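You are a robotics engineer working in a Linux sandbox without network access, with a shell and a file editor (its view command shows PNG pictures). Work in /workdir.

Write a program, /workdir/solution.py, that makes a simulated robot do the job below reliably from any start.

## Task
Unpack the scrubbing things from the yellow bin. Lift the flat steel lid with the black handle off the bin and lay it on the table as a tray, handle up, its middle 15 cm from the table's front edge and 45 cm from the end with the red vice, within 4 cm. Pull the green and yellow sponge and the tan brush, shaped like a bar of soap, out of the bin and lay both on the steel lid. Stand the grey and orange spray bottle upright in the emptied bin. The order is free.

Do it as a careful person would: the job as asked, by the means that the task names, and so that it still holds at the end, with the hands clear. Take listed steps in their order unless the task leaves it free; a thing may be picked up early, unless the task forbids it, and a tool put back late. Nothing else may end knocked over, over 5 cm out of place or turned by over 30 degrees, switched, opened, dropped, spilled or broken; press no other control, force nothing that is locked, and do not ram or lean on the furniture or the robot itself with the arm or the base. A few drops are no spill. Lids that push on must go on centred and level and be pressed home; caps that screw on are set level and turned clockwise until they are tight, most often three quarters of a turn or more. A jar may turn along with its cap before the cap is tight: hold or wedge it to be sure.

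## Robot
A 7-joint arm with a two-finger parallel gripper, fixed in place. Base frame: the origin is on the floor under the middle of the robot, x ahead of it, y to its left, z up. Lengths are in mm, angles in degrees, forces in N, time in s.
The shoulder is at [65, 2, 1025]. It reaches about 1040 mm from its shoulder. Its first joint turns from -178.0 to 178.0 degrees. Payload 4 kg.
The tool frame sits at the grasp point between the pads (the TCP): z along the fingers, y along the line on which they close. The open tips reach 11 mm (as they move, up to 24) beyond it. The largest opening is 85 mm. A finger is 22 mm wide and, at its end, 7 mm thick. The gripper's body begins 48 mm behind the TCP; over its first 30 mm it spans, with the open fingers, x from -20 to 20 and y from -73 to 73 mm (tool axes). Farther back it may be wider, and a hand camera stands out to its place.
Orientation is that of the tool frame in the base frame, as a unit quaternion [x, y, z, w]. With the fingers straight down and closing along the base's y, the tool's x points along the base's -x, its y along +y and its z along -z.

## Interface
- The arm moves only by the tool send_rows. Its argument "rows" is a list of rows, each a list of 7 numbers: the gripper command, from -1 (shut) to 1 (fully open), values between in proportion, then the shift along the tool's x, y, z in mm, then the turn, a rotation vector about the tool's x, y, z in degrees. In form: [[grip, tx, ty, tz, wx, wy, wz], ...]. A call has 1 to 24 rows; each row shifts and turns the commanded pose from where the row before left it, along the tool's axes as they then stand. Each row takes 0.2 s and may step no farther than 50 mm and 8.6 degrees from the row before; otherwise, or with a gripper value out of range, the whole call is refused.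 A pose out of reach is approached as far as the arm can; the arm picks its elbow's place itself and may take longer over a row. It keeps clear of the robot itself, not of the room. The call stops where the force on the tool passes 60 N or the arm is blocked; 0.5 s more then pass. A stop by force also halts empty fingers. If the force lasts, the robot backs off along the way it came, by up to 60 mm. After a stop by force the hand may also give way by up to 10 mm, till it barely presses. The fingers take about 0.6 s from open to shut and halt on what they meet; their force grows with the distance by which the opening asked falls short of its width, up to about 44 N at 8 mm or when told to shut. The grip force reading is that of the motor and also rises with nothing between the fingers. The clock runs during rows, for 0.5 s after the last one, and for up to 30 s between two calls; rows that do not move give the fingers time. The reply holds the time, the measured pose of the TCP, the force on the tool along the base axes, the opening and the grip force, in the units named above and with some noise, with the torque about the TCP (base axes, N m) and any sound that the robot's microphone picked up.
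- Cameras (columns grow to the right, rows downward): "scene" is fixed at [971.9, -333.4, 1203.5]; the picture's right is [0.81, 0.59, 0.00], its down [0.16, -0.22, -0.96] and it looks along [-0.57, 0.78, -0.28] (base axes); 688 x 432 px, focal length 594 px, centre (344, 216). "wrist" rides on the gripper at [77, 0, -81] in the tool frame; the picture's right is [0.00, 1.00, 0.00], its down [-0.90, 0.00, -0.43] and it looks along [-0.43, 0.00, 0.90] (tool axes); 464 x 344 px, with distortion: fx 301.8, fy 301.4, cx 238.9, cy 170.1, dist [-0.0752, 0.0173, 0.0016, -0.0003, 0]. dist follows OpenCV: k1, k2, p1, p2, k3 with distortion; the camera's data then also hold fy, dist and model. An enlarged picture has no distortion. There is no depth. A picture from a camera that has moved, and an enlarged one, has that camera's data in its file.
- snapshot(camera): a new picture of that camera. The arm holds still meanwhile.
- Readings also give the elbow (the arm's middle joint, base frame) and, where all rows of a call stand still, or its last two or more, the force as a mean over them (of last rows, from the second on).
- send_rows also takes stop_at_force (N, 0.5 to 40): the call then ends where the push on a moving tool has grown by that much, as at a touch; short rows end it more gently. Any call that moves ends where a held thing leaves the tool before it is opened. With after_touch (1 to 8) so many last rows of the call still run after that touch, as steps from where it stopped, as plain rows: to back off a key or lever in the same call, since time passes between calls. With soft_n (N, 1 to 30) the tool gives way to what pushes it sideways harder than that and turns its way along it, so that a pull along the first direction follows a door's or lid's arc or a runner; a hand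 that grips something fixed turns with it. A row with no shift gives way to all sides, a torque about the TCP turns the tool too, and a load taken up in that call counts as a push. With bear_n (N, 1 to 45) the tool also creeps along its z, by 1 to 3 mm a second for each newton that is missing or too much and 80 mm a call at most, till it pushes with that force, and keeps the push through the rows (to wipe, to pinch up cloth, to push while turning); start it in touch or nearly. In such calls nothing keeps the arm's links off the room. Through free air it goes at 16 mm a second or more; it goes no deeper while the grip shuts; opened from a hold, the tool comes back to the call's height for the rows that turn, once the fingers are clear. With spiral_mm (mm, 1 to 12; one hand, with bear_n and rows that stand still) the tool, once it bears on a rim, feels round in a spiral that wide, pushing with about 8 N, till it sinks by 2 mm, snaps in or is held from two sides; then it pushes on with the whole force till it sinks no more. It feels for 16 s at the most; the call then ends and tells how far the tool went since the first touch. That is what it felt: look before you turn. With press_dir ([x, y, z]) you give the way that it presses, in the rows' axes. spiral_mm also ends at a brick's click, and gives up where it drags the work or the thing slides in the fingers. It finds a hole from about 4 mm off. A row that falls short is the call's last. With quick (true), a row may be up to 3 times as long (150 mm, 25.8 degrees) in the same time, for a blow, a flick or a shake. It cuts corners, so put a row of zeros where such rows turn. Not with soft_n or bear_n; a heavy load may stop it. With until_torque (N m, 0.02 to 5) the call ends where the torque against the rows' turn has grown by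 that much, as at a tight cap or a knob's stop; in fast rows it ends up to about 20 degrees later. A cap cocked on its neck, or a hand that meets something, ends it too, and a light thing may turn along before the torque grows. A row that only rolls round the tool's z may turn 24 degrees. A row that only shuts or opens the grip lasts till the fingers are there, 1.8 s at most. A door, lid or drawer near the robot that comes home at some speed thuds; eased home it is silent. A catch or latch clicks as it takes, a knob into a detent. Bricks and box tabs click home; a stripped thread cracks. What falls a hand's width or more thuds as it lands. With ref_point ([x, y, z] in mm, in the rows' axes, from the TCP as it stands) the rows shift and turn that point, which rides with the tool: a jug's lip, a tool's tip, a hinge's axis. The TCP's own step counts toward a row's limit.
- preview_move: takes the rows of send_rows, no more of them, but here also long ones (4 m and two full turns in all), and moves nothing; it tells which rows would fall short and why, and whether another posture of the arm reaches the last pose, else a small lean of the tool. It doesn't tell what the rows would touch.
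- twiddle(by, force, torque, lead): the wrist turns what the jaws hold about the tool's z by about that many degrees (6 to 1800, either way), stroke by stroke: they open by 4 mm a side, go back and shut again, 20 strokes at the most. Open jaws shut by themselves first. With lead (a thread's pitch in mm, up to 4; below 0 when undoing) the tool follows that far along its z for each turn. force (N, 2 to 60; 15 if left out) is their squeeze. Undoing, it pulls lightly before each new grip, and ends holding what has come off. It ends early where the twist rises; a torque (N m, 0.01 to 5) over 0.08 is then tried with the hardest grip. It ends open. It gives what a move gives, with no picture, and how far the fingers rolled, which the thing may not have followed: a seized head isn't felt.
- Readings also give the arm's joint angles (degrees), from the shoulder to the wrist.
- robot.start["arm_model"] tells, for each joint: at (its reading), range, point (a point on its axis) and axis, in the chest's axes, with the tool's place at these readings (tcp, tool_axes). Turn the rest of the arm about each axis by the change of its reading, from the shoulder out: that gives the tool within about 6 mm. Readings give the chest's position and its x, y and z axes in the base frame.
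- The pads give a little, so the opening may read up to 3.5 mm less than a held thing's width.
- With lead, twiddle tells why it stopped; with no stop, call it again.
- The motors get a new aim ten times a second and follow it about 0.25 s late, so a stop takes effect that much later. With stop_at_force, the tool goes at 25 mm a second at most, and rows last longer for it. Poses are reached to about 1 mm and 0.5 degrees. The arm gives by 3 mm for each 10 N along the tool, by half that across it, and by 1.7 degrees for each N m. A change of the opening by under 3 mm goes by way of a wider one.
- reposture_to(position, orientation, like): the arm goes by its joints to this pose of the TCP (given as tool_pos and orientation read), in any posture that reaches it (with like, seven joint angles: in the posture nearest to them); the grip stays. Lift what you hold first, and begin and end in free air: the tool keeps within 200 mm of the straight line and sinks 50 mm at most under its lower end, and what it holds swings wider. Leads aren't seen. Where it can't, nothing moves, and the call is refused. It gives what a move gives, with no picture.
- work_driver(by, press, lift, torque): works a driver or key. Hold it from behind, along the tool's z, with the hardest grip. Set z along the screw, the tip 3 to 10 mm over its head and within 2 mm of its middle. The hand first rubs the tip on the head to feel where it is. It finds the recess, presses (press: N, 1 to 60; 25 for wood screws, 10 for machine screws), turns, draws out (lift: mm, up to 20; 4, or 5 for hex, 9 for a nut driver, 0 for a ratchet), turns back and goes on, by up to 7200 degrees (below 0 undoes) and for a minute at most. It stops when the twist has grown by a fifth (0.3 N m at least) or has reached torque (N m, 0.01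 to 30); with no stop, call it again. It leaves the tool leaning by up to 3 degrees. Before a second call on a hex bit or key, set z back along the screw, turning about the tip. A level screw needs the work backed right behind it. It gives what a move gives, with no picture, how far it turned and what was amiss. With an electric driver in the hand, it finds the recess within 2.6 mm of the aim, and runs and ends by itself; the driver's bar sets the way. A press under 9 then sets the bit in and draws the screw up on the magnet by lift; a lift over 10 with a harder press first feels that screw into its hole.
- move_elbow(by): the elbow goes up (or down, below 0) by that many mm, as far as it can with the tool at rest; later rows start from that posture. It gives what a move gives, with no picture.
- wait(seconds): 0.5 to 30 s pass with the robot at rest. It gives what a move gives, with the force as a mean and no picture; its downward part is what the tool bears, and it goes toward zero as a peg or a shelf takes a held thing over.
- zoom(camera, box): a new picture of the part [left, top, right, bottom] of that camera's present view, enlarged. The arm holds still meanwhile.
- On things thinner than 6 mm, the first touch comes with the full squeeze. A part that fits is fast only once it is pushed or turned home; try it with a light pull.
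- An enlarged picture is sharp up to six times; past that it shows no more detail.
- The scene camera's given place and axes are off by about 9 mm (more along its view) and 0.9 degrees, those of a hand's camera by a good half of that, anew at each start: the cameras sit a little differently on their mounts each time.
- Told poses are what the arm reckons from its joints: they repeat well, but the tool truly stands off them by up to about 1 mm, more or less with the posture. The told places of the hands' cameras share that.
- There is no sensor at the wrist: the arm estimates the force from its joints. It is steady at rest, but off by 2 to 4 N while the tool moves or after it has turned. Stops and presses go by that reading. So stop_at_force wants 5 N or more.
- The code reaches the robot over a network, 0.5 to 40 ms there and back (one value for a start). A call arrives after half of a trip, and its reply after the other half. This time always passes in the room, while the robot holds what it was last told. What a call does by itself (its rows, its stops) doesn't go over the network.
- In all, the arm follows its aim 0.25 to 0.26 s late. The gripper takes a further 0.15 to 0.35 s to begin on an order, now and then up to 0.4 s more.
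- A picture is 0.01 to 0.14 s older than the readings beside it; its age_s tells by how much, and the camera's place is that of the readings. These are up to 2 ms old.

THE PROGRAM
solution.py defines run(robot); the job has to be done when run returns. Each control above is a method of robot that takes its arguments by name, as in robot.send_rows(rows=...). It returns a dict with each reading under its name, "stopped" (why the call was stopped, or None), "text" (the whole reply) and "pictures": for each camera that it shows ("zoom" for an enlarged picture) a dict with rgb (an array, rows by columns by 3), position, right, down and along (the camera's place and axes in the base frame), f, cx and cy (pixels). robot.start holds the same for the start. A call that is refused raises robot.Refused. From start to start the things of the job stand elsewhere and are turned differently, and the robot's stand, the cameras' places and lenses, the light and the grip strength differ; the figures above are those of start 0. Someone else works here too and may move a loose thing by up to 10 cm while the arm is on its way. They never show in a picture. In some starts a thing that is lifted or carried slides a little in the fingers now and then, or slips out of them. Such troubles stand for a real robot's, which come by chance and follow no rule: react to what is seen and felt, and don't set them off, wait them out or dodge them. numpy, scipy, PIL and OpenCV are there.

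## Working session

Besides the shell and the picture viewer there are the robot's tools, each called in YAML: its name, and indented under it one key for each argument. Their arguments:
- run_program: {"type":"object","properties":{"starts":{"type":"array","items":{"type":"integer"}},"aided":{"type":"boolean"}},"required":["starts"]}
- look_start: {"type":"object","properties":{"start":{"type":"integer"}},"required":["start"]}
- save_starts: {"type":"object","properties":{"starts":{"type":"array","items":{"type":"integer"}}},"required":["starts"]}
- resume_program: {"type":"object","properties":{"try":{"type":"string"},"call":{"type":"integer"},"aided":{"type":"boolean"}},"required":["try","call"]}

Start 0 reads:
time_s: 0.0
tool_pos: [373.2, 44.8, 1156.1]
orientation: [-0.001, 1.0, -0.001, -0.001]
contact_force: [0.0, 0.0, 0.0]
wrist_torque: [0.0, 0.0, 0.0]
gripper_width: 85.3
finger_force: 0.1
joint angles: [113.3, -25.0, 71.7, 87.5, 24.0, 100.0, 141.0]
elbow: [137.1, -153.8, 1409.0]
chest position: [0.2, -0.1, 1024.8]
chest axes: [[1.0, 0.0004, 0.0], [-0.0004, 1.0, 0.0], [0.0, 0.0, 1.0]]
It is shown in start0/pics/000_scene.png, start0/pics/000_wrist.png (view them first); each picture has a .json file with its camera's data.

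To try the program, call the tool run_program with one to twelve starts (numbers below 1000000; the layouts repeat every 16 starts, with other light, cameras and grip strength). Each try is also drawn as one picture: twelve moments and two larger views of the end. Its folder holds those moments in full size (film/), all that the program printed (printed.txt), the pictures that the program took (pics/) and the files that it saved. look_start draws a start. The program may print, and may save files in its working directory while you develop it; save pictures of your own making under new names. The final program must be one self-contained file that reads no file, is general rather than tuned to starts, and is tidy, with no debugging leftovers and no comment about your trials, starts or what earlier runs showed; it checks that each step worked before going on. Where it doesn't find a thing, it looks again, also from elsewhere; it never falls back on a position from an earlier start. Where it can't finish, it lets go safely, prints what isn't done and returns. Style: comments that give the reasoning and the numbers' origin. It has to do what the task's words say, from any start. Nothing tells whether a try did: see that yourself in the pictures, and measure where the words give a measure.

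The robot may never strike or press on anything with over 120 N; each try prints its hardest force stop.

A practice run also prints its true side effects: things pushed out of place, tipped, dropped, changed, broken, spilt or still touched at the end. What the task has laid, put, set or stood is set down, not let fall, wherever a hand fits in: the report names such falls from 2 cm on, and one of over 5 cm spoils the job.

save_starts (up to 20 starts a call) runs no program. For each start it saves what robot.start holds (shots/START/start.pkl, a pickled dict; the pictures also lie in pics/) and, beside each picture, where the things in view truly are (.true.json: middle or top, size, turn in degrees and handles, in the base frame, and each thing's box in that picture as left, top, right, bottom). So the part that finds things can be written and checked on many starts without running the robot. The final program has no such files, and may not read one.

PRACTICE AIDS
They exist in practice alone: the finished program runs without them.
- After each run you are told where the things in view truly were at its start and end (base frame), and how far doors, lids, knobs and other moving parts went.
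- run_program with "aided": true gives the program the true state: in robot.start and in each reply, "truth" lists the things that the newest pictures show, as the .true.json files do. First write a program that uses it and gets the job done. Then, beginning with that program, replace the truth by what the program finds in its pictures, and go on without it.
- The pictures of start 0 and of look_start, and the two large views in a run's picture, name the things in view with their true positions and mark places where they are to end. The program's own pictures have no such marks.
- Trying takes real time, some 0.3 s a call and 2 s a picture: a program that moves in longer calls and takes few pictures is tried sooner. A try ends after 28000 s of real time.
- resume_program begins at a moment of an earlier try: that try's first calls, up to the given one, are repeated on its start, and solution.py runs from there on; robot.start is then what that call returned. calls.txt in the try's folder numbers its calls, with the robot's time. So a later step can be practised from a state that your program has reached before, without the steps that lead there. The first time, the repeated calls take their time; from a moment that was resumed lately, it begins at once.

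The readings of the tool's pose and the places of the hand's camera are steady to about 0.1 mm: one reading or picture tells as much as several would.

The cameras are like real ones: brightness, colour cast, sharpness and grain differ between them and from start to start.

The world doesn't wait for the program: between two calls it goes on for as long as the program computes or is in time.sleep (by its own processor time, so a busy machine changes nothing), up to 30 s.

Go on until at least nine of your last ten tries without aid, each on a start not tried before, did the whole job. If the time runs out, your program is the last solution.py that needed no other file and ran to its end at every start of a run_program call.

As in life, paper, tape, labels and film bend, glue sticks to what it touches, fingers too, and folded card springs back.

```bash
cd /workdir; ls -laR . | head -50; cat start0/pics/*.json; nproc; free -g; python3 -c "import cv2, scipy, numpy; print(cv2.__version__, scipy.__version__, numpy.__version__)"; pip list 2>/dev/null
```

```text
.:
total 16
drwxr-xr-x  4 agent agent 4096 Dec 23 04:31 .
drwxr-xr-x 22 root  root  4096 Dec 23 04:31 ..
drwxr-xr-x  2 agent agent 4096 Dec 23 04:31 pics
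drwxr-xr-x  3 agent agent 4096 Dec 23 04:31 start0

./pics:
total 8
drwxr-xr-x 2 agent agent 4096 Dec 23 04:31 .
drwxr-xr-x 4 agent agent 4096 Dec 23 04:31 ..

./start0:
total 12
drwxr-xr-x 3 agent agent 4096 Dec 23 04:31 .
drwxr-xr-x 4 agent agent 4096 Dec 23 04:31 ..
drwxr-xr-x 2 agent agent 4096 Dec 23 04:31 pics

./start0/pics:
total 656
drwxr-xr-x 2 agent agent   4096 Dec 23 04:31 .
drwxr-xr-x 3 agent agent   4096 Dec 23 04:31 ..
-rw-r--r-- 1 agent agent    196 Jan  1  1970 000_scene.json
-rw-r--r-- 1 agent agent 466410 Jan  1  1970 000_scene.png
-rw-r--r-- 1 agent agent    270 Jan  1  1970 000_wrist.json
-rw-r--r-- 1 agent agent 187542 Jan  1  1970 000_wrist.png
{"position": [971.9, -333.4, 1203.5], "right": [0.8069, 0.5907, 0.0], "down": [0.1627, -0.2223, -0.9613], "along": [-0.5679, 0.7756, -0.2755], "f": 593.5, "cx": 344.0, "cy": 216.0, "age_s": 0.045}{"position": [296.3, 44.5, 1238.4], "right": [-0.0003, 1.0, -0.0012], "down": [0.9033, 0.0008, 0.429], "along": [0.429, -0.001, -0.9033], "f": 301.8, "cx": 238.9, "cy": 170.1, "fy": 301.4, "dist": [-0.0752, 0.0173, 0.0016, -0.0003, 0], "model": "radial", "age_s": 0.035}2
               total        used        free      shared  buff/cache   available
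Mem:               3           0           3           0           0           3
Swap:              0           0           0
4.12.0 1.16.1 2.3.5
```

View /workdir/start0/pics/000_scene.png

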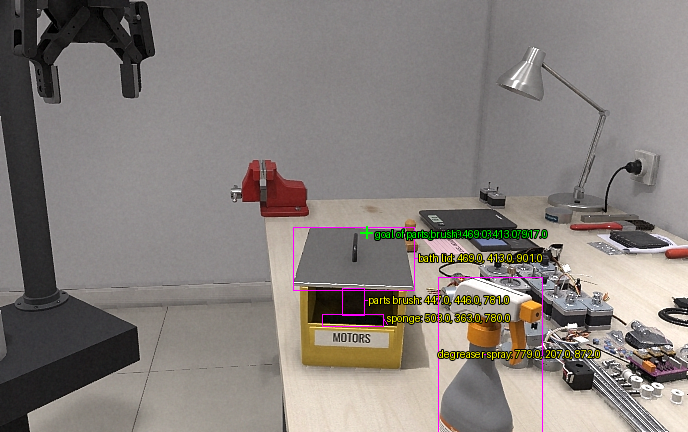

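View /workdir/start0/pics/000_wrist.png

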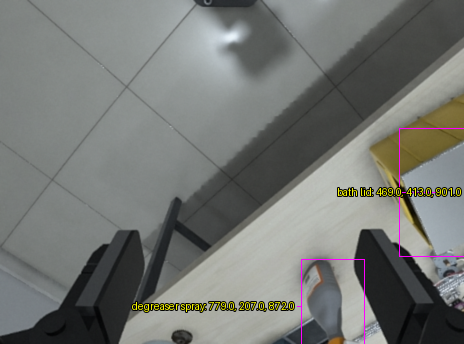

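save_starts:
  starts: [0,1,2,3,4,5,6,7,8,9,10,11,12,13,14,15]

```text
shots/0: start.pkl, pics/000_scene.true.json, pics/000_wrist.true.json
shots/1: start.pkl, pics/000_scene.true.json, pics/000_wrist.true.json
shots/2: start.pkl, pics/000_scene.true.json, pics/000_wrist.true.json
shots/3: start.pkl, pics/000_scene.true.json, pics/000_wrist.true.json
shots/4: start.pkl, pics/000_scene.true.json, pics/000_wrist.true.json
shots/5: start.pkl, pics/000_scene.true.json, pics/000_wrist.true.json
shots/6: start.pkl, pics/000_scene.true.json, pics/000_wrist.true.json
shots/7: start.pkl, pics/000_scene.true.json, pics/000_wrist.true.json
shots/8: start.pkl, pics/000_scene.true.json, pics/000_wrist.true.json
shots/9: start.pkl, pics/000_scene.true.json, pics/000_wrist.true.json
shots/10: start.pkl, pics/000_scene.true.json, pics/000_wrist.true.json
shots/11: start.pkl, pics/000_scene.true.json, pics/000_wrist.true.json
shots/12: start.pkl, pics/000_scene.true.json, pics/000_wrist.true.json
shots/13: start.pkl, pics/000_scene.true.json, pics/000_wrist.true.json
shots/14: start.pkl, pics/000_scene.true.json, pics/000_wrist.true.json
shots/15: start.pkl, pics/000_scene.true.json, pics/000_wrist.true.json
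```

look_start:
  start: 1

```text
time_s: 0.0
tool_pos: [361.7, 284.0, 1104.3]
orientation: [0.0, 1.0, 0.0, 0.0]
contact_force: [0.0, 0.0, 0.0]
wrist_torque: [0.0, 0.0, 0.0]
gripper_width: 85.3
finger_force: 0.1
joint angles: [42.6, 13.8, -0.6, 79.7, 0.1, 86.4, 136.8]
elbow: [137.9, 64.1, 1432.9]
chest position: [-0.2, -0.1, 1025.0]
chest axes: [[1.0, 0.0004, 0.0], [-0.0004, 1.0, 0.0], [0.0, 0.0, 1.0]]
pictures: runs/002_start1/pics/000_scene.png, runs/002_start1/pics/000_wrist.png
```

```bash
cd /workdir; cat shots/0/pics/000_scene.true.json; echo; cat shots/0/pics/000_wrist.true.json; echo; python3 -c "
import pickle
s=pickle.load(open('shots/0/start.pkl','rb'))
for k,v in s.items():
    if k=='pictures':
        for c,p in v.items():
            print(c,{a:(b if a!='rgb' else b.shape) for a,b in p.items()})
    else: print(k,v)
"; ls shots/0/pics
```

```text
{"time_s": 0.0, "things": [{"name": "bath lid", "centre": [469.0, 413.0, 901.0], "size": [262.0, 168.0, 31.0], "yaw": -56.0, "tilt": 0, "foot_top_z": [885.0, 916.0], "handles": [[469.0, 413.0, 911.0]], "box": [293, 227, 414, 290]}, {"name": "sponge", "centre": [503.0, 363.0, 780.0], "corners": [[523.0, 413.0, 767.0], [449.0, 363.0, 767.0], [482.0, 313.0, 767.0], [557.0, 363.0, 781.0]], "top_z": 796.0, "box": [322, 314, 383, 326]}, {"name": "parts brush", "centre": [447.0, 446.0, 781.0], "size": [95.0, 36.0, 34.0], "yaw": -56.0, "tilt": 0, "foot_top_z": [764.0, 798.0], "box": [342, 288, 364, 315]}, {"name": "degreaser spray", "centre": [779.0, 207.0, 872.0], "size": [99.0, 52.0, 225.0], "yaw": 163.0, "tilt": 0, "foot_top_z": [760.0, 985.0], "box": [438, 277, 542, 432]}]}
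{"time_s": 0.0, "things": [{"name": "bath lid", "centre": [469.0, 413.0, 901.0], "size": [262.0, 168.0, 31.0], "yaw": -56.0, "tilt": 0, "foot_top_z": [885.0, 916.0], "handles": [[469.0, 413.0, 911.0]], "box": [399, 128, 483, 256]}, {"name": "sponge", "centre": [503.0, 363.0, 780.0], "corners": [[523.0, 413.0, 767.0], [449.0, 363.0, 767.0], [482.0, 313.0, 767.0], [557.0, 363.0, 781.0]], "top_z": 796.0}, {"name": "parts brush", "centre": [447.0, 446.0, 781.0], "size": [95.0, 36.0, 34.0], "yaw": -56.0, "tilt": 0, "foot_top_z": [764.0, 798.0]}, {"name": "degreaser spray", "centre": [779.0, 207.0, 872.0], "size": [99.0, 52.0, 225.0], "yaw": 163.0, "tilt": 0, "foot_top_z": [760.0, 985.0], "box": [301, 259, 364, 357]}]}
stopped None
text time_s: 0.0
tool_pos: [373.2, 44.8, 1156.1]
orientation: [-0.001, 1.0, -0.001, -0.001]
contact_force: [0.0, 0.0, 0.0]
wrist_torque: [0.0, 0.0, 0.0]
gripper_width: 85.3
finger_force: 0.1
joint angles: [113.3, -25.0, 71.7, 87.5, 24.0, 100.0, 141.0]
elbow: [137.1, -153.8, 1409.0]
chest position: [0.2, -0.1, 1024.8]
chest axes: [[1.0, 0.0004, 0.0], [-0.0004, 1.0, 0.0], [0.0, 0.0, 1.0]]
time_s 0.0
tool_pos [373.2, 44.8, 1156.1]
orientation [-0.001, 1.0, -0.001, -0.001]
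contact_force [0.0, 0.0, 0.0]
wrist_torque [0.0, 0.0, 0.0]
gripper_width 85.3
finger_force 0.1
joint angles [113.3, -25.0, 71.7, 87.5, 24.0, 100.0, 141.0]
elbow [137.1, -153.8, 1409.0]
chest position [0.2, -0.1, 1024.8]
chest axes [[1.0, 0.0004, 0.0], [-0.0004, 1.0, 0.0], [0.0, 0.0, 1.0]]
scene {'position': array([ 971.9, -333.4, 1203.5]), 'right': array([0.8069, 0.5907, 0.    ]), 'down': array([ 0.1627, -0.2223, -0.9613]), 'along': array([-0.5679,  0.7756, -0.2755]), 'f': 593.5, 'cx': 344.0, 'cy': 216.0, 'age_s': 0.045, 'rgb': (432, 688, 3)}
wrist {'position': array([ 296.3,   44.5, 1238.4]), 'right': array([-3.0e-04,  1.0e+00, -1.2e-03]), 'down': array([9.033e-01, 8.000e-04, 4.290e-01]), 'along': array([ 0.429 , -0.001 , -0.9033]), 'f': 301.8, 'cx': 238.9, 'cy': 170.1, 'fy': 301.4, 'dist': array([-0.0752,  0.0173,  0.0016, -0.0003,  0.    ]), 'model': 'radial', 'age_s': 0.035, 'rgb': (344, 464, 3)}
arm_model {'at': [113.34, -24.98, 71.65, 87.5, 24.05, 100.04, 141.04], 'range': [[-175.0, 175.0], [-126.0, 126.0], [-175.0, 175.0], [2.0, 145.0], [-175.0, 175.0], [-117.0, 117.0], [-175.0, 175.0]], 'point': [[60.0, 0.0, -128.4], [64.9, 2.1, 0.0], [106.0, -76.9, 190.7], [137.2, -154.3, 384.0], [292.6, -20.7, 422.4], [373.5, 45.2, 440.7], [373.2, 45.0, 273.2]], 'axis': [[0.0, 0.0, 1.0], [-0.9182, -0.3962, 0.0], [-0.1673, 0.3877, -0.9065], [-0.6299, 0.6653, 0.4008], [-0.765, -0.6205, -0.1723], [-0.6299, 0.7767, -0.0006], [0.0012, 0.0017, 1.0]], 'slides': [False, False, False, False, False, False, False], 'tcp': [373.1, 44.8, 131.2], 'tool_axes': [[-1.0, -0.0014, 0.0012], [-0.0014, 1.0, -0.0017], [-0.0012, -0.0017, -1.0]]}
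000_scene.json
000_scene.png
000_scene.true.json
000_wrist.json
000_wrist.png
000_wrist.true.json
```

```bash
cd /workdir; mkdir -p tmp; python3 -c "
import pickle, numpy as np, cv2
for g in range(4):
    ims=[]
    for i in range(g*4,g*4+4):
        s=pickle.load(open(f'shots/{i}/start.pkl','rb'))
        a=s['pictures']['scene']['rgb']; b=s['pictures']['wrist']['rgb']
        b=np.pad(b,((0,a.shape[0]-b.shape[0]),(0,0),(0,0)))
        im=np.hstack([a,b]).copy()
        cv2.putText(im,str(i),(5,25),0,1,(255,0,0),2)
        ims.append(im)
    cv2.imwrite(f'tmp/g{g}.png',np.vstack(ims)[:,:,::-1])
"
```

```text
(no output)
```

View /workdir/tmp/g0.png

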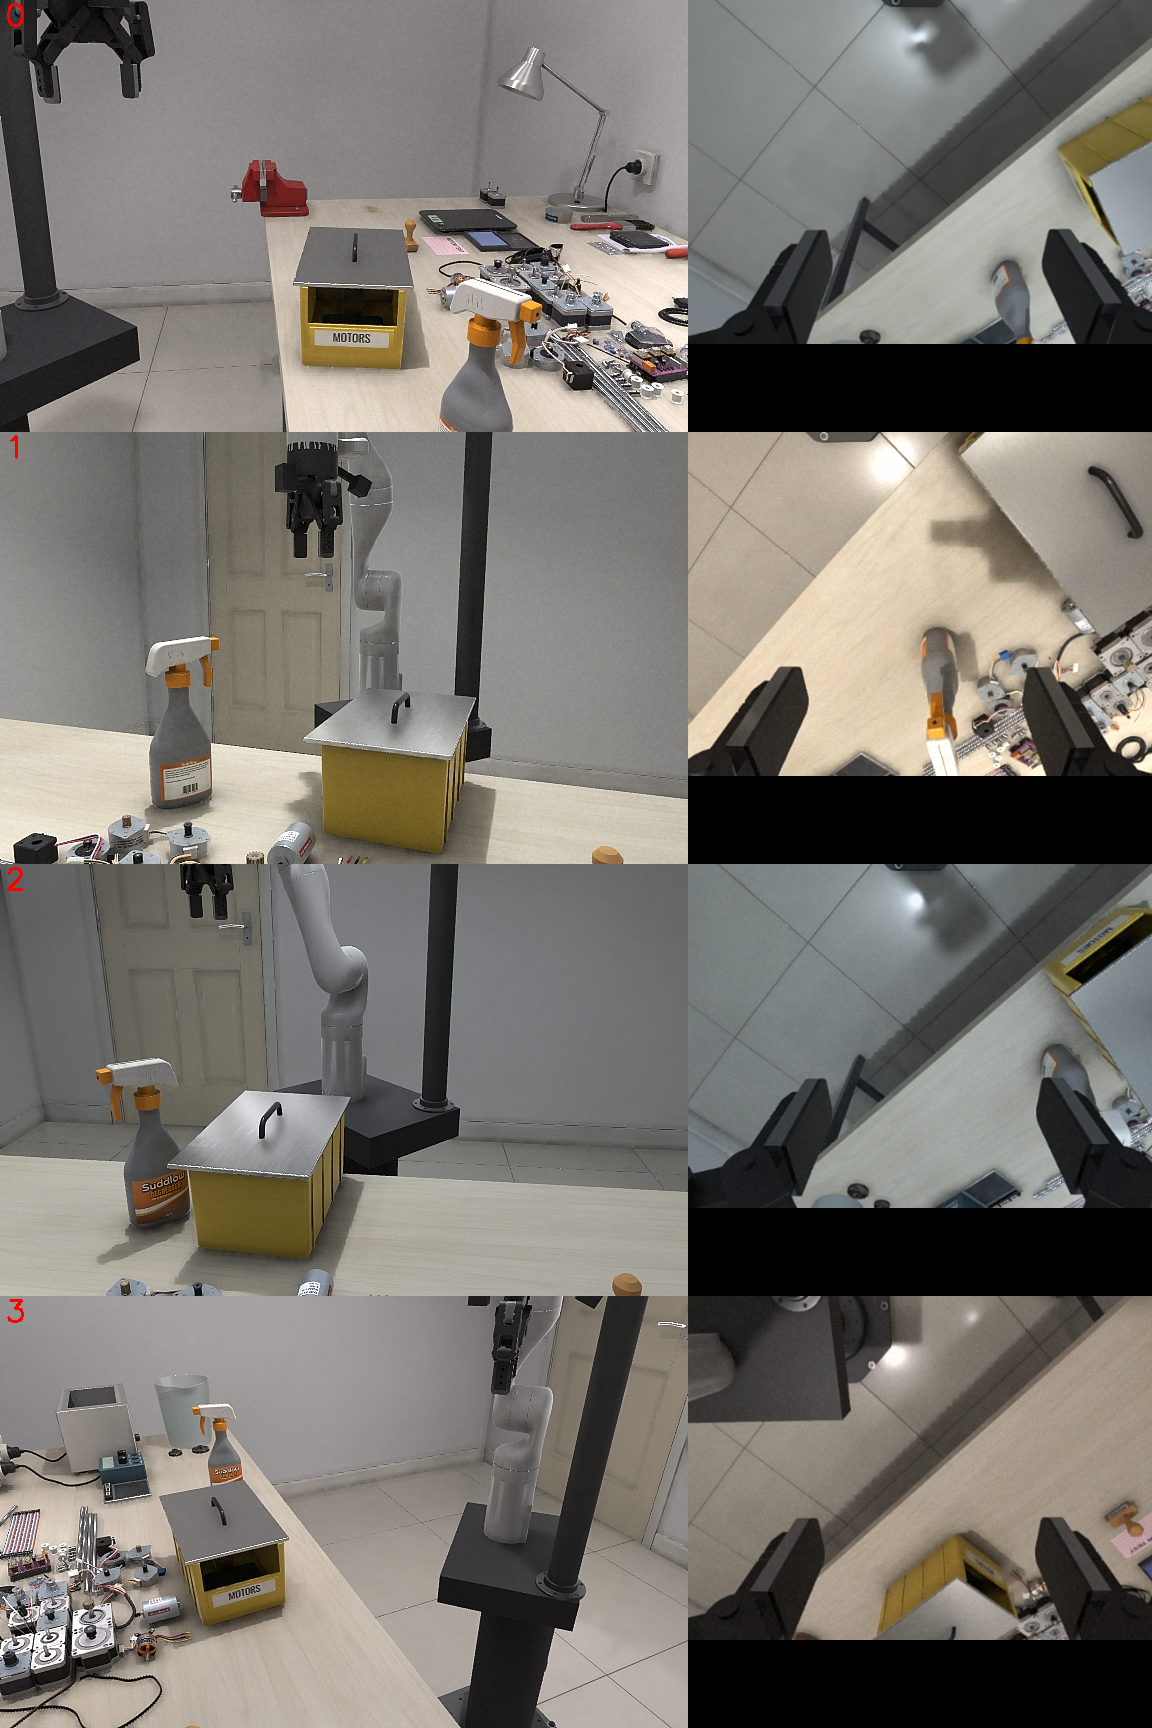

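View /workdir/tmp/g1.png

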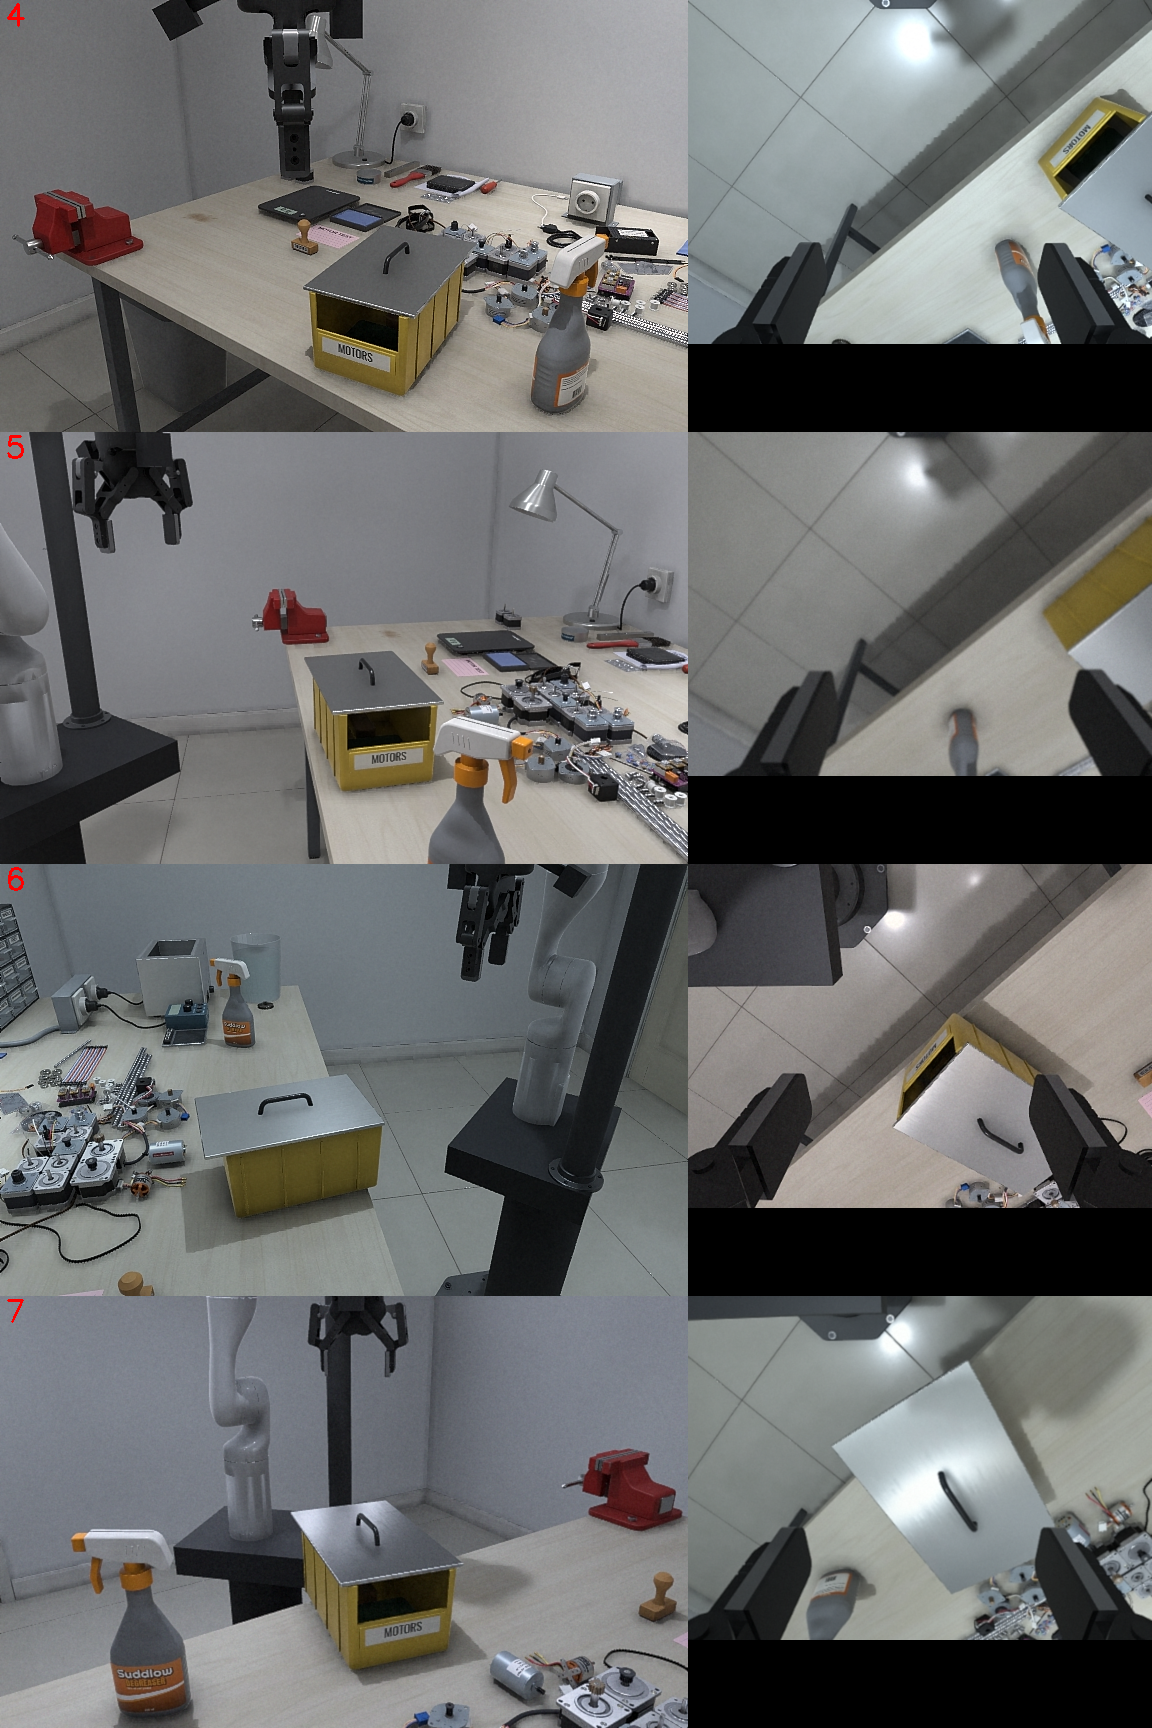

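```bash
cd /workdir; python3 -c "
import pickle, json, numpy as np
for i in range(16):
    s=pickle.load(open(f'shots/{i}/start.pkl','rb'))
    t=json.load(open(f'shots/{i}/pics/000_scene.true.json'))
    print(i,'tool',s['tool_pos'],'cam',s['pictures']['scene']['position'],s['pictures']['scene']['along'],s['pictures']['scene']['f'], 'chest',s['chest position'], s['arm_model']['point'][1], s['joint angles'])
    for th in t['things']:
        print('    ',th['name'],th['centre'],th.get('size'),th.get('yaw'),th.get('foot_top_z'),th.get('corners',''),th.get('top_z',''))
"
```

```text
0 tool [373.2, 44.8, 1156.1] cam [ 971.9 -333.4 1203.5] [-0.5679  0.7756 -0.2755] 593.5 chest [0.2, -0.1, 1024.8] [64.9, 2.1, 0.0] [113.3, -25.0, 71.7, 87.5, 24.0, 100.0, 141.0]
     bath lid [469.0, 413.0, 901.0] [262.0, 168.0, 31.0] -56.0 [885.0, 916.0]  
     sponge [503.0, 363.0, 780.0] None None None [[523.0, 413.0, 767.0], [449.0, 363.0, 767.0], [482.0, 313.0, 767.0], [557.0, 363.0, 781.0]] 796.0
     parts brush [447.0, 446.0, 781.0] [95.0, 36.0, 34.0] -56.0 [764.0, 798.0]  
     degreaser spray [779.0, 207.0, 872.0] [99.0, 52.0, 225.0] 163.0 [760.0, 985.0]  
1 tool [361.7, 284.0, 1104.3] cam [ 708.5 1032.9 1085. ] [-0.4891 -0.8563 -0.1662] 535.4 chest [-0.2, -0.1, 1025.0] [63.6, -4.0, 0.0] [42.6, 13.8, -0.6, 79.7, 0.1, 86.4, 136.8]
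     bath lid [318.0, 466.0, 901.0] [262.0, 168.0, 31.0] -137.0 [885.0, 916.0]  Traceback (most recent call last):
  File "<string>", line 8, in <module>
    print('    ',th['name'],th['centre'],th.get('size'),th.get('yaw'),th.get('foot_top_z'),th.get('corners',''),th.get('top_z',''))
                            ~~^^^^^^^^^^
KeyError: 'centre'
```

View /workdir/tmp/g2.png

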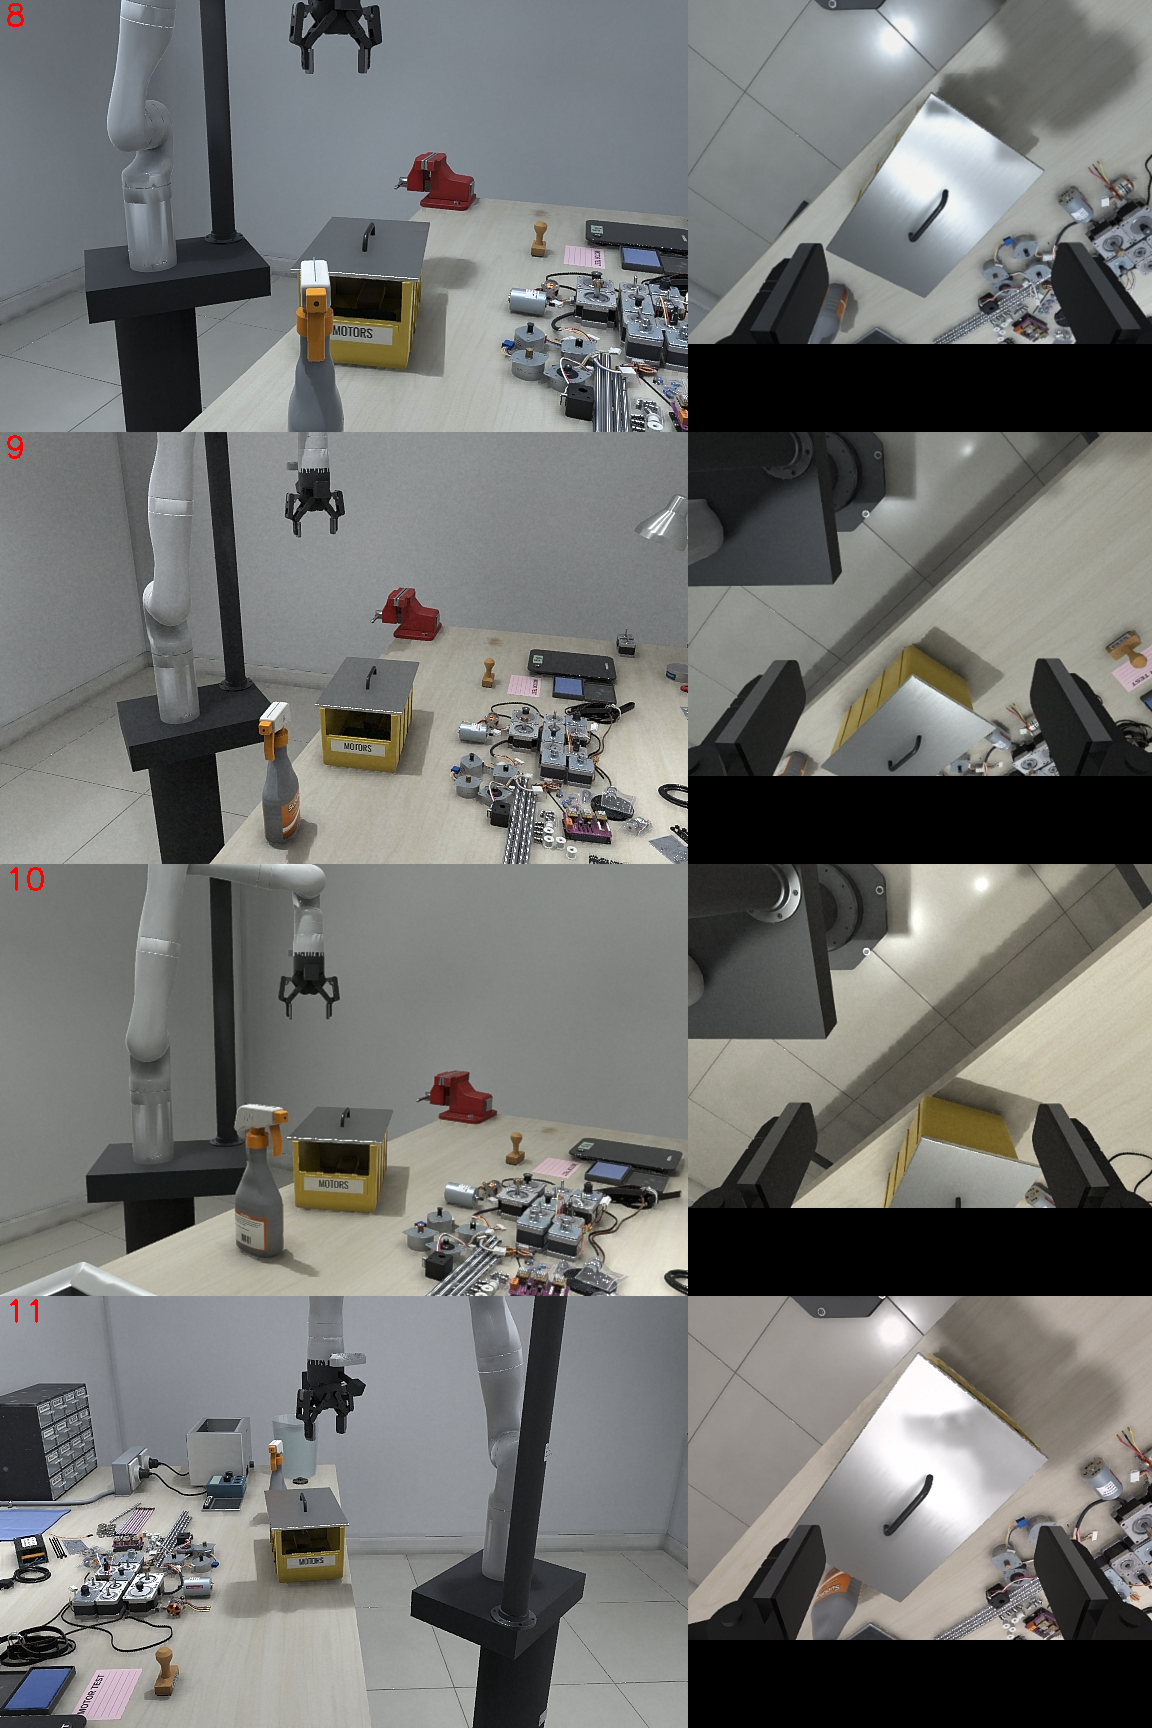

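View /workdir/tmp/g3.png

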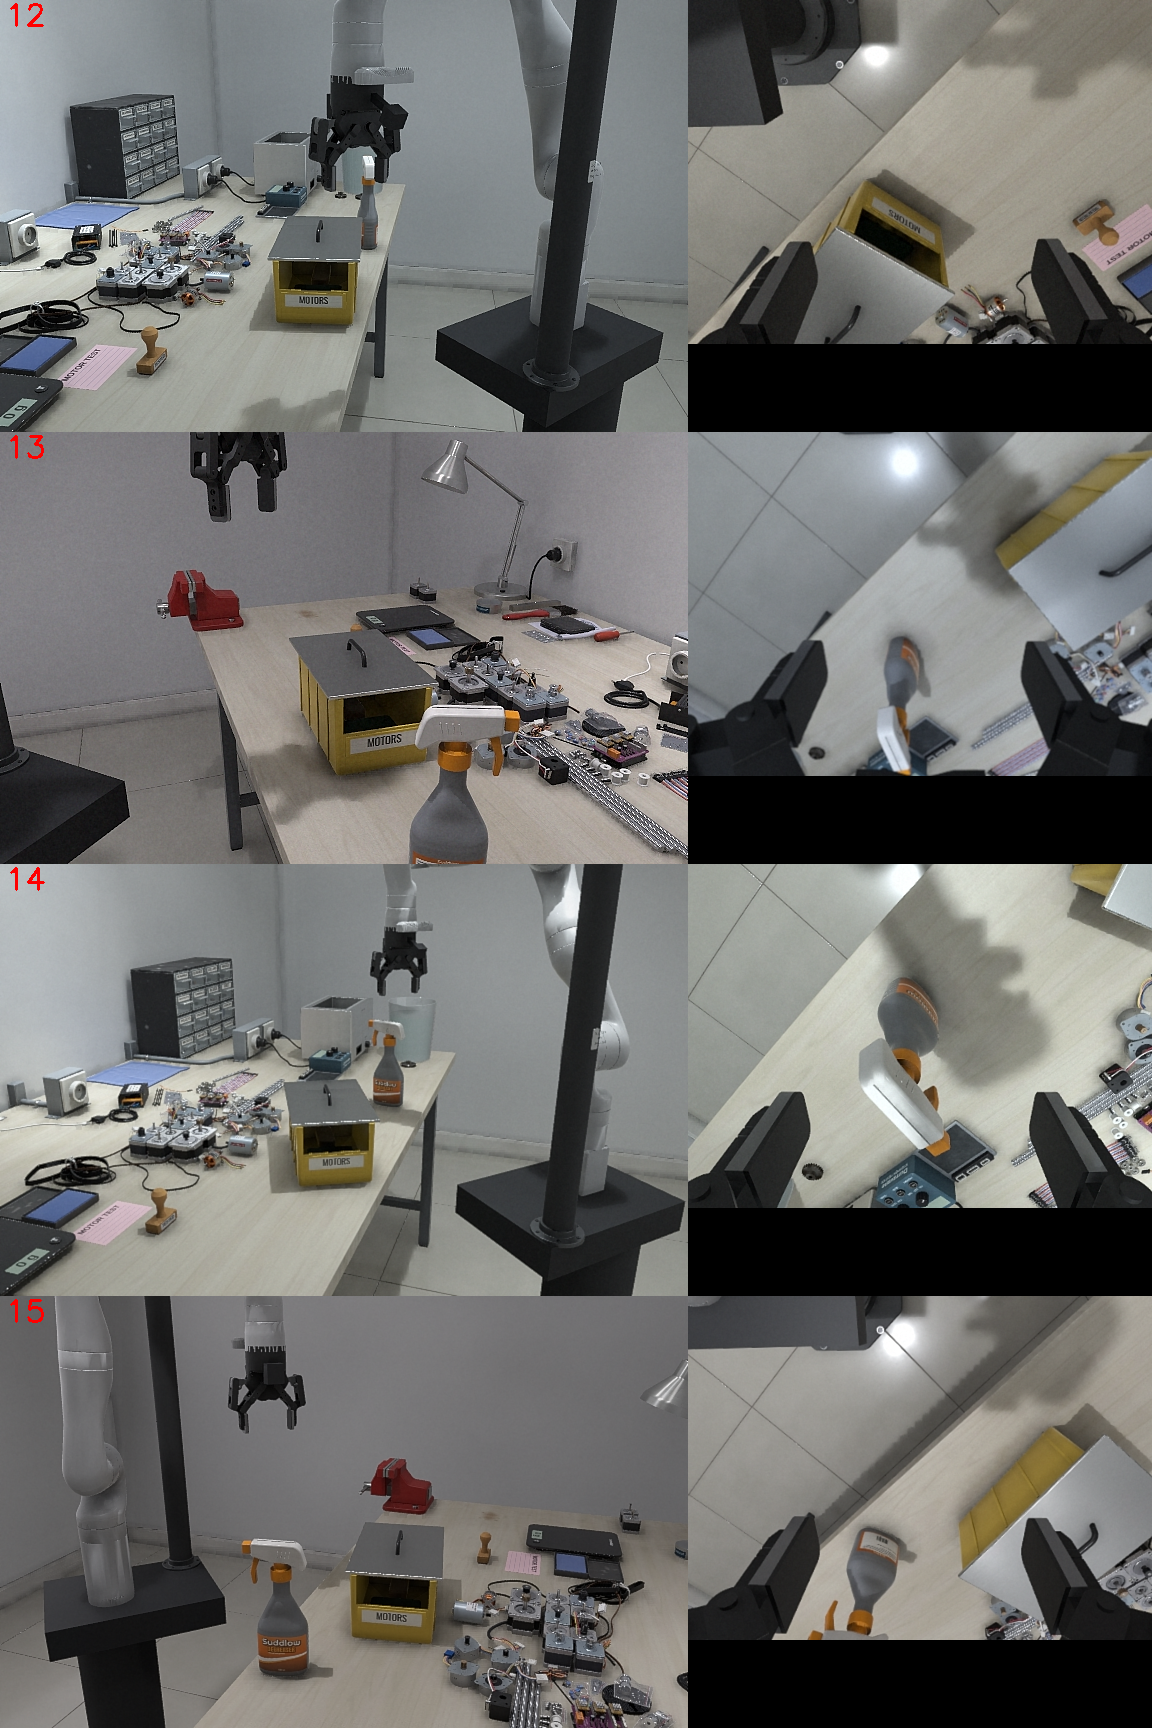

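```bash
cd /workdir; python3 -c "
import pickle, json, numpy as np
for i in range(16):
    s=pickle.load(open(f'shots/{i}/start.pkl','rb'))
    t=json.load(open(f'shots/{i}/pics/000_scene.true.json'))
    print(i,'tool',s['tool_pos'],'cam',s['pictures']['scene']['position'],s['pictures']['scene']['f'], s['chest position'][2], s['joint angles'])
    for th in t['things']:
        if 'centre' in th: print('    ',th['name'],th['centre'],th.get('yaw',''),th.get('corners',''),th.get('top_z',''))
        else: print('    ',th)
"
```

```text
0 tool [373.2, 44.8, 1156.1] cam [ 971.9 -333.4 1203.5] 593.5 1024.8 [113.3, -25.0, 71.7, 87.5, 24.0, 100.0, 141.0]
     bath lid [469.0, 413.0, 901.0] -56.0  
     sponge [503.0, 363.0, 780.0]  [[523.0, 413.0, 767.0], [449.0, 363.0, 767.0], [482.0, 313.0, 767.0], [557.0, 363.0, 781.0]] 796.0
     parts brush [447.0, 446.0, 781.0] -56.0  
     degreaser spray [779.0, 207.0, 872.0] 163.0  
1 tool [361.7, 284.0, 1104.3] cam [ 708.5 1032.9 1085. ] 535.4 1025.0 [42.6, 13.8, -0.6, 79.7, 0.1, 86.4, 136.8]
     bath lid [318.0, 466.0, 901.0] -137.0  
     {'name': 'table front strip', 'top': [445.0, 304.0, 760.0], 'size': [1200.0, 230.0], 'yaw': -45.0}
     degreaser spray [562.0, 306.0, 872.0] 11.0  
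     degreaser spray trigger [532.0, 300.0, 940.0]   
     parts bin [307.0, 456.0, 822.0] -47.0  
     hollow-ended pulley [593.0, 451.0, 790.0]   
     brushed motor [498.0, 525.0, 779.0] 136.0  
     five-way motor plug [585.0, 421.0, 764.0] 32.0  
     motor lead [609.0, 405.0, 766.0]  [[629.0, 406.0, 773.0], [589.0, 415.0, 764.0], [591.0, 412.0, 764.0], [624.0, 402.0, 770.0]] 773.0
     ferrite-lead round stepper motor [594.0, 452.0, 770.0] -46.0  
     pinion [652.0, 399.0, 790.0]   
2 tool [374.4, 40.6, 1151.5] cam [ 819.8 1005.6 1210. ] 592.1 1024.7 [111.4, -24.2, 72.3, 88.4, 23.2, 98.6, 143.0]
     bath lid [459.0, 362.0, 901.0] -139.0  
     sponge [414.0, 322.0, 780.0]  [[407.0, 375.0, 767.0], [362.0, 336.0, 781.0], [421.0, 268.0, 793.0], [466.0, 308.0, 767.0]] 796.0
     degreaser spray [596.0, 273.0, 872.0] -175.0  
     degreaser spray trigger [627.0, 276.0, 940.0]   
3 tool [84.3, 366.6, 1163.6] cam [  44.9 1041.  1309. ] 505.5 1024.8 [86.4, 7.4, 0.5, 76.8, -0.1, 95.7, 94.1]
     bath lid [535.0, 384.0, 901.0] 137.0  
     {'name': 'table front strip', 'top': [516.0, 304.0, 760.0], 'size': [1200.0, 230.0], 'yaw': -45.0}
     sponge [491.0, 424.0, 780.0]  [[543.0, 437.0, 767.0], [500.0, 478.0, 781.0], [439.0, 412.0, 793.0], [482.0, 371.0, 767.0]] 796.0
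     parts brush [564.0, 356.0, 781.0] 137.0  
     degreaser spray [751.0, 57.0, 872.0] -135.0  
4 tool [363.6, 96.8, 1158.5] cam [ 374.9 -367.8 1271.5] 593.5 1024.9 [116.6, -17.3, 76.9, 86.9, 16.9, 96.8, 141.8]
     bath lid [512.0, 428.0, 901.0] -124.0  
     {'name': 'table front strip', 'top': [551.0, 340.0, 760.0], 'size': [1200.0, 230.0], 'yaw': -45.0}
     sponge [479.0, 378.0, 780.0]  [[532.0, 378.0, 781.0], [458.0, 428.0, 767.0], [425.0, 379.0, 781.0], [499.0, 328.0, 793.0]] 796.0
     parts brush [535.0, 461.0, 781.0] -124.0  
     degreaser spray [711.0, 265.0, 872.0] -146.0  
5 tool [374.8, 34.8, 1138.9] cam [1004.  -404.8 1220.4] 593.5 1024.7 [109.9, -24.3, 72.5, 90.7, 23.3, 96.4, 143.8]
     bath lid [486.0, 358.0, 901.0] -41.0  
     sponge [531.0, 318.0, 780.0]  [[584.0, 332.0, 781.0], [539.0, 372.0, 767.0], [479.0, 304.0, 767.0], [524.0, 265.0, 767.0]] 796.0
     parts brush [456.0, 384.0, 781.0] -41.0  
     degreaser spray [799.0, 93.0, 872.0] 172.0  
6 tool [91.1, 365.1, 1132.4] cam [-107.8  964.3 1278. ] 489.3 1024.6 [83.7, 7.1, -1.4, 83.0, 0.2, 89.8, 94.9]
     bath lid [334.0, 475.0, 901.0] -126.0  
     {'name': 'table front strip', 'top': [481.0, 340.0, 760.0], 'size': [1200.0, 230.0], 'yaw': -45.0}
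     sponge [299.0, 426.0, 780.0]  [[353.0, 424.0, 767.0], [280.0, 477.0, 767.0], [245.0, 428.0, 767.0], [317.0, 376.0, 781.0]] 796.0
     degreaser spray [805.0, 131.0, 872.0] -162.0  
     parts bin [325.0, 463.0, 822.0] -36.0  
7 tool [255.1, 277.1, 1113.3] cam [1126.9  451.3 1224.2] 563.5 1024.8 [54.4, 3.5, -0.3, 90.5, 0.0, 86.0, 125.2]
     bath lid [365.0, 314.0, 901.0] 32.0  
     sponge [416.0, 346.0, 780.0]  [[418.0, 399.0, 793.0], [367.0, 368.0, 781.0], [415.0, 292.0, 767.0], [465.0, 323.0, 781.0]] 796.0
     parts brush [331.0, 293.0, 781.0] 32.0  
     degreaser spray [628.0, 100.0, 872.0] 108.0  
     parts bin [378.0, 322.0, 822.0] 122.0  
8 tool [369.0, 274.6, 1140.9] cam [1272.3  -91.9 1175.1] 593.5 1024.9 [40.3, 13.7, -1.6, 73.2, 0.4, 93.1, 138.2]
     bath lid [509.0, 270.0, 901.0] -34.0  
     sponge [558.0, 236.0, 780.0]  [[608.0, 256.0, 793.0], [559.0, 290.0, 781.0], [508.0, 216.0, 767.0], [558.0, 182.0, 781.0]] 796.0
     parts brush [476.0, 292.0, 781.0] -34.0  
     degreaser spray [814.0, 70.0, 872.0] 161.0  
     parts bin [521.0, 261.0, 822.0] 56.0  
9 tool [38.2, 374.0, 1147.8] cam [1384.3 -195.6 1375.1] 593.5 1024.8 [93.6, 8.2, 0.6, 78.8, -0.1, 92.9, 87.0]
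     bath lid [393.0, 340.0, 901.0] -39.0  
     sponge [440.0, 302.0, 780.0]  [[491.0, 318.0, 793.0], [445.0, 356.0, 767.0], [388.0, 286.0, 767.0], [435.0, 248.0, 767.0]] 796.0
     parts brush [362.0, 365.0, 781.0] -39.0  
     degreaser spray [611.0, 59.0, 872.0] 143.0  
10 tool [33.0, 375.0, 1079.2] cam [1473.8  190.9 1165.7] 593.5 1024.8 [92.4, 9.0, -1.8, 90.4, 0.3, 80.5, 85.8]
     bath lid [369.0, 404.0, 901.0] -19.0  
     parts brush [331.0, 417.0, 781.0] -19.0  
     degreaser spray [627.0, 230.0, 872.0] -141.0  
     parts bin [383.0, 399.0, 822.0] 71.0  
11 tool [337.9, 303.8, 1085.1] cam [-503.4 1184.7 1353.6] 593.5 1024.7 [47.0, 13.7, -0.5, 83.5, 0.2, 82.7, 132.6]
     bath lid [434.0, 280.0, 901.0] 142.0  
     sponge [386.0, 317.0, 780.0]  [[437.0, 334.0, 767.0], [390.0, 371.0, 767.0], [335.0, 300.0, 781.0], [383.0, 263.0, 767.0]] 796.0
     parts brush [466.0, 256.0, 781.0] 142.0  
     degreaser spray [663.0, 159.0, 872.0] -53.0  
     parts bin [422.0, 289.0, 822.0] -128.0  
     degreaser spray trigger [645.0, 184.0, 940.0]   
     five-way motor plug [550.0, 457.0, 764.0] 32.0  
     motor lead [573.0, 440.0, 766.0]  [[594.0, 442.0, 773.0], [554.0, 450.0, 764.0], [556.0, 447.0, 764.0], [589.0, 437.0, 770.0]] 773.0
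     brushed motor [462.0, 561.0, 779.0] 136.0  
     ferrite-lead round stepper motor [559.0, 487.0, 770.0] -46.0  
     pinion [617.0, 435.0, 790.0]   
     brass-pinion round stepper motor [615.0, 435.0, 771.0] -101.0  
     phase wire [415.0, 600.0, 767.0]  [[430.0, 620.0, 777.0], [430.0, 620.0, 777.0], [398.0, 578.0, 761.0], [398.0, 578.0, 761.0]] 778.0
     phase wire [412.0, 603.0, 766.0]  [[430.0, 620.0, 775.0], [430.0, 620.0, 775.0], [392.0, 584.0, 761.0], [392.0, 584.0, 761.0]] 775.0
     phase wire [408.0, 606.0, 765.0]  [[430.0, 620.0, 772.0], [386.0, 591.0, 762.0], [386.0, 591.0, 762.0], [430.0, 620.0, 772.0]] 772.0
12 tool [120.7, 444.0, 1074.4] cam [-563.7  947.3 1283. ] 593.5 1024.7 [81.5, 18.8, -0.6, 78.3, 0.2, 82.7, 97.8]
     bath lid [387.0, 334.0, 901.0] 142.0  
     sponge [340.0, 371.0, 780.0]  [[391.0, 388.0, 767.0], [344.0, 425.0, 767.0], [289.0, 354.0, 781.0], [336.0, 317.0, 767.0]] 796.0
     parts brush [419.0, 309.0, 781.0] 142.0  
     degreaser spray [580.0, 64.0, 872.0] 147.0  
     parts bin [375.0, 343.0, 822.0] -128.0  
     rubber stamp [311.0, 707.0, 794.0] -45.0  
13 tool [401.0, 224.9, 1157.4] cam [ 790.8 -345.8 1243.9] 593.5 1024.8 [23.9, 13.8, -13.0, 70.6, 3.1, 95.9, 143.8]
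     bath lid [425.0, 480.0, 901.0] -48.0  
     {'name': 'table front strip', 'top': [445.0, 375.0, 760.0], 'size': [1200.0, 230.0], 'yaw': -45.0}
     sponge [465.0, 436.0, 780.0]  [[478.0, 488.0, 767.0], [412.0, 428.0, 767.0], [452.0, 383.0, 767.0], [518.0, 444.0, 781.0]] 796.0
     parts brush [398.0, 510.0, 781.0] -48.0  
     degreaser spray [674.0, 182.0, 872.0] -164.0  
     degreaser spray trigger [704.0, 191.0, 940.0]   
     parts bin [435.0, 469.0, 822.0] 42.0  
14 tool [526.0, 137.4, 1076.5] cam [-676.2  901.2 1308.3] 593.5 1024.6 [-9.1, 30.6, -46.3, 68.9, 21.7, 88.9, 146.7]
     bath lid [363.0, 408.0, 901.0] 162.0  
     {'name': 'table front strip', 'top': [410.0, 340.0, 760.0], 'size': [1200.0, 230.0], 'yaw': -45.0}
     sponge [306.0, 427.0, 780.0]  [[348.0, 460.0, 767.0], [291.0, 479.0, 767.0], [263.0, 393.0, 793.0], [320.0, 375.0, 767.0]] 796.0
     parts brush [401.0, 395.0, 781.0] 162.0  
     degreaser spray [599.0, 123.0, 872.0] -143.0  
     degreaser spray trigger [623.0, 142.0, 940.0]   
     pinion [617.0, 435.0, 790.0]   
     parts bin [348.0, 412.0, 822.0] -108.0  
     brass-pinion round stepper motor [615.0, 435.0, 771.0] -101.0  
     motor lead [573.0, 440.0, 766.0]  [[594.0, 442.0, 773.0], [554.0, 450.0, 764.0], [556.0, 447.0, 764.0], [589.0, 437.0, 770.0]] 773.0
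     five-way motor plug [550.0, 457.0, 764.0] 32.0  
15 tool [212.2, 310.8, 1110.3] cam [1302.3  -58.3 1301.3] 593.5 1025.0 [62.9, 4.5, -1.0, 90.0, 0.1, 85.5, 116.1]
     bath lid [395.0, 503.0, 901.0] -36.0  
     {'name': 'table front strip', 'top': [445.0, 375.0, 760.0], 'size': [1200.0, 230.0], 'yaw': -45.0}
     sponge [444.0, 467.0, 780.0]  [[494.0, 486.0, 781.0], [446.0, 521.0, 767.0], [393.0, 449.0, 767.0], [442.0, 414.0, 767.0]] 796.0
     parts brush [362.0, 526.0, 781.0] -36.0  
     degreaser spray [493.0, 218.0, 872.0] 61.0  
     degreaser spray trigger [478.0, 191.0, 940.0]   
     parts bin [407.0, 494.0, 822.0] 54.0  
```

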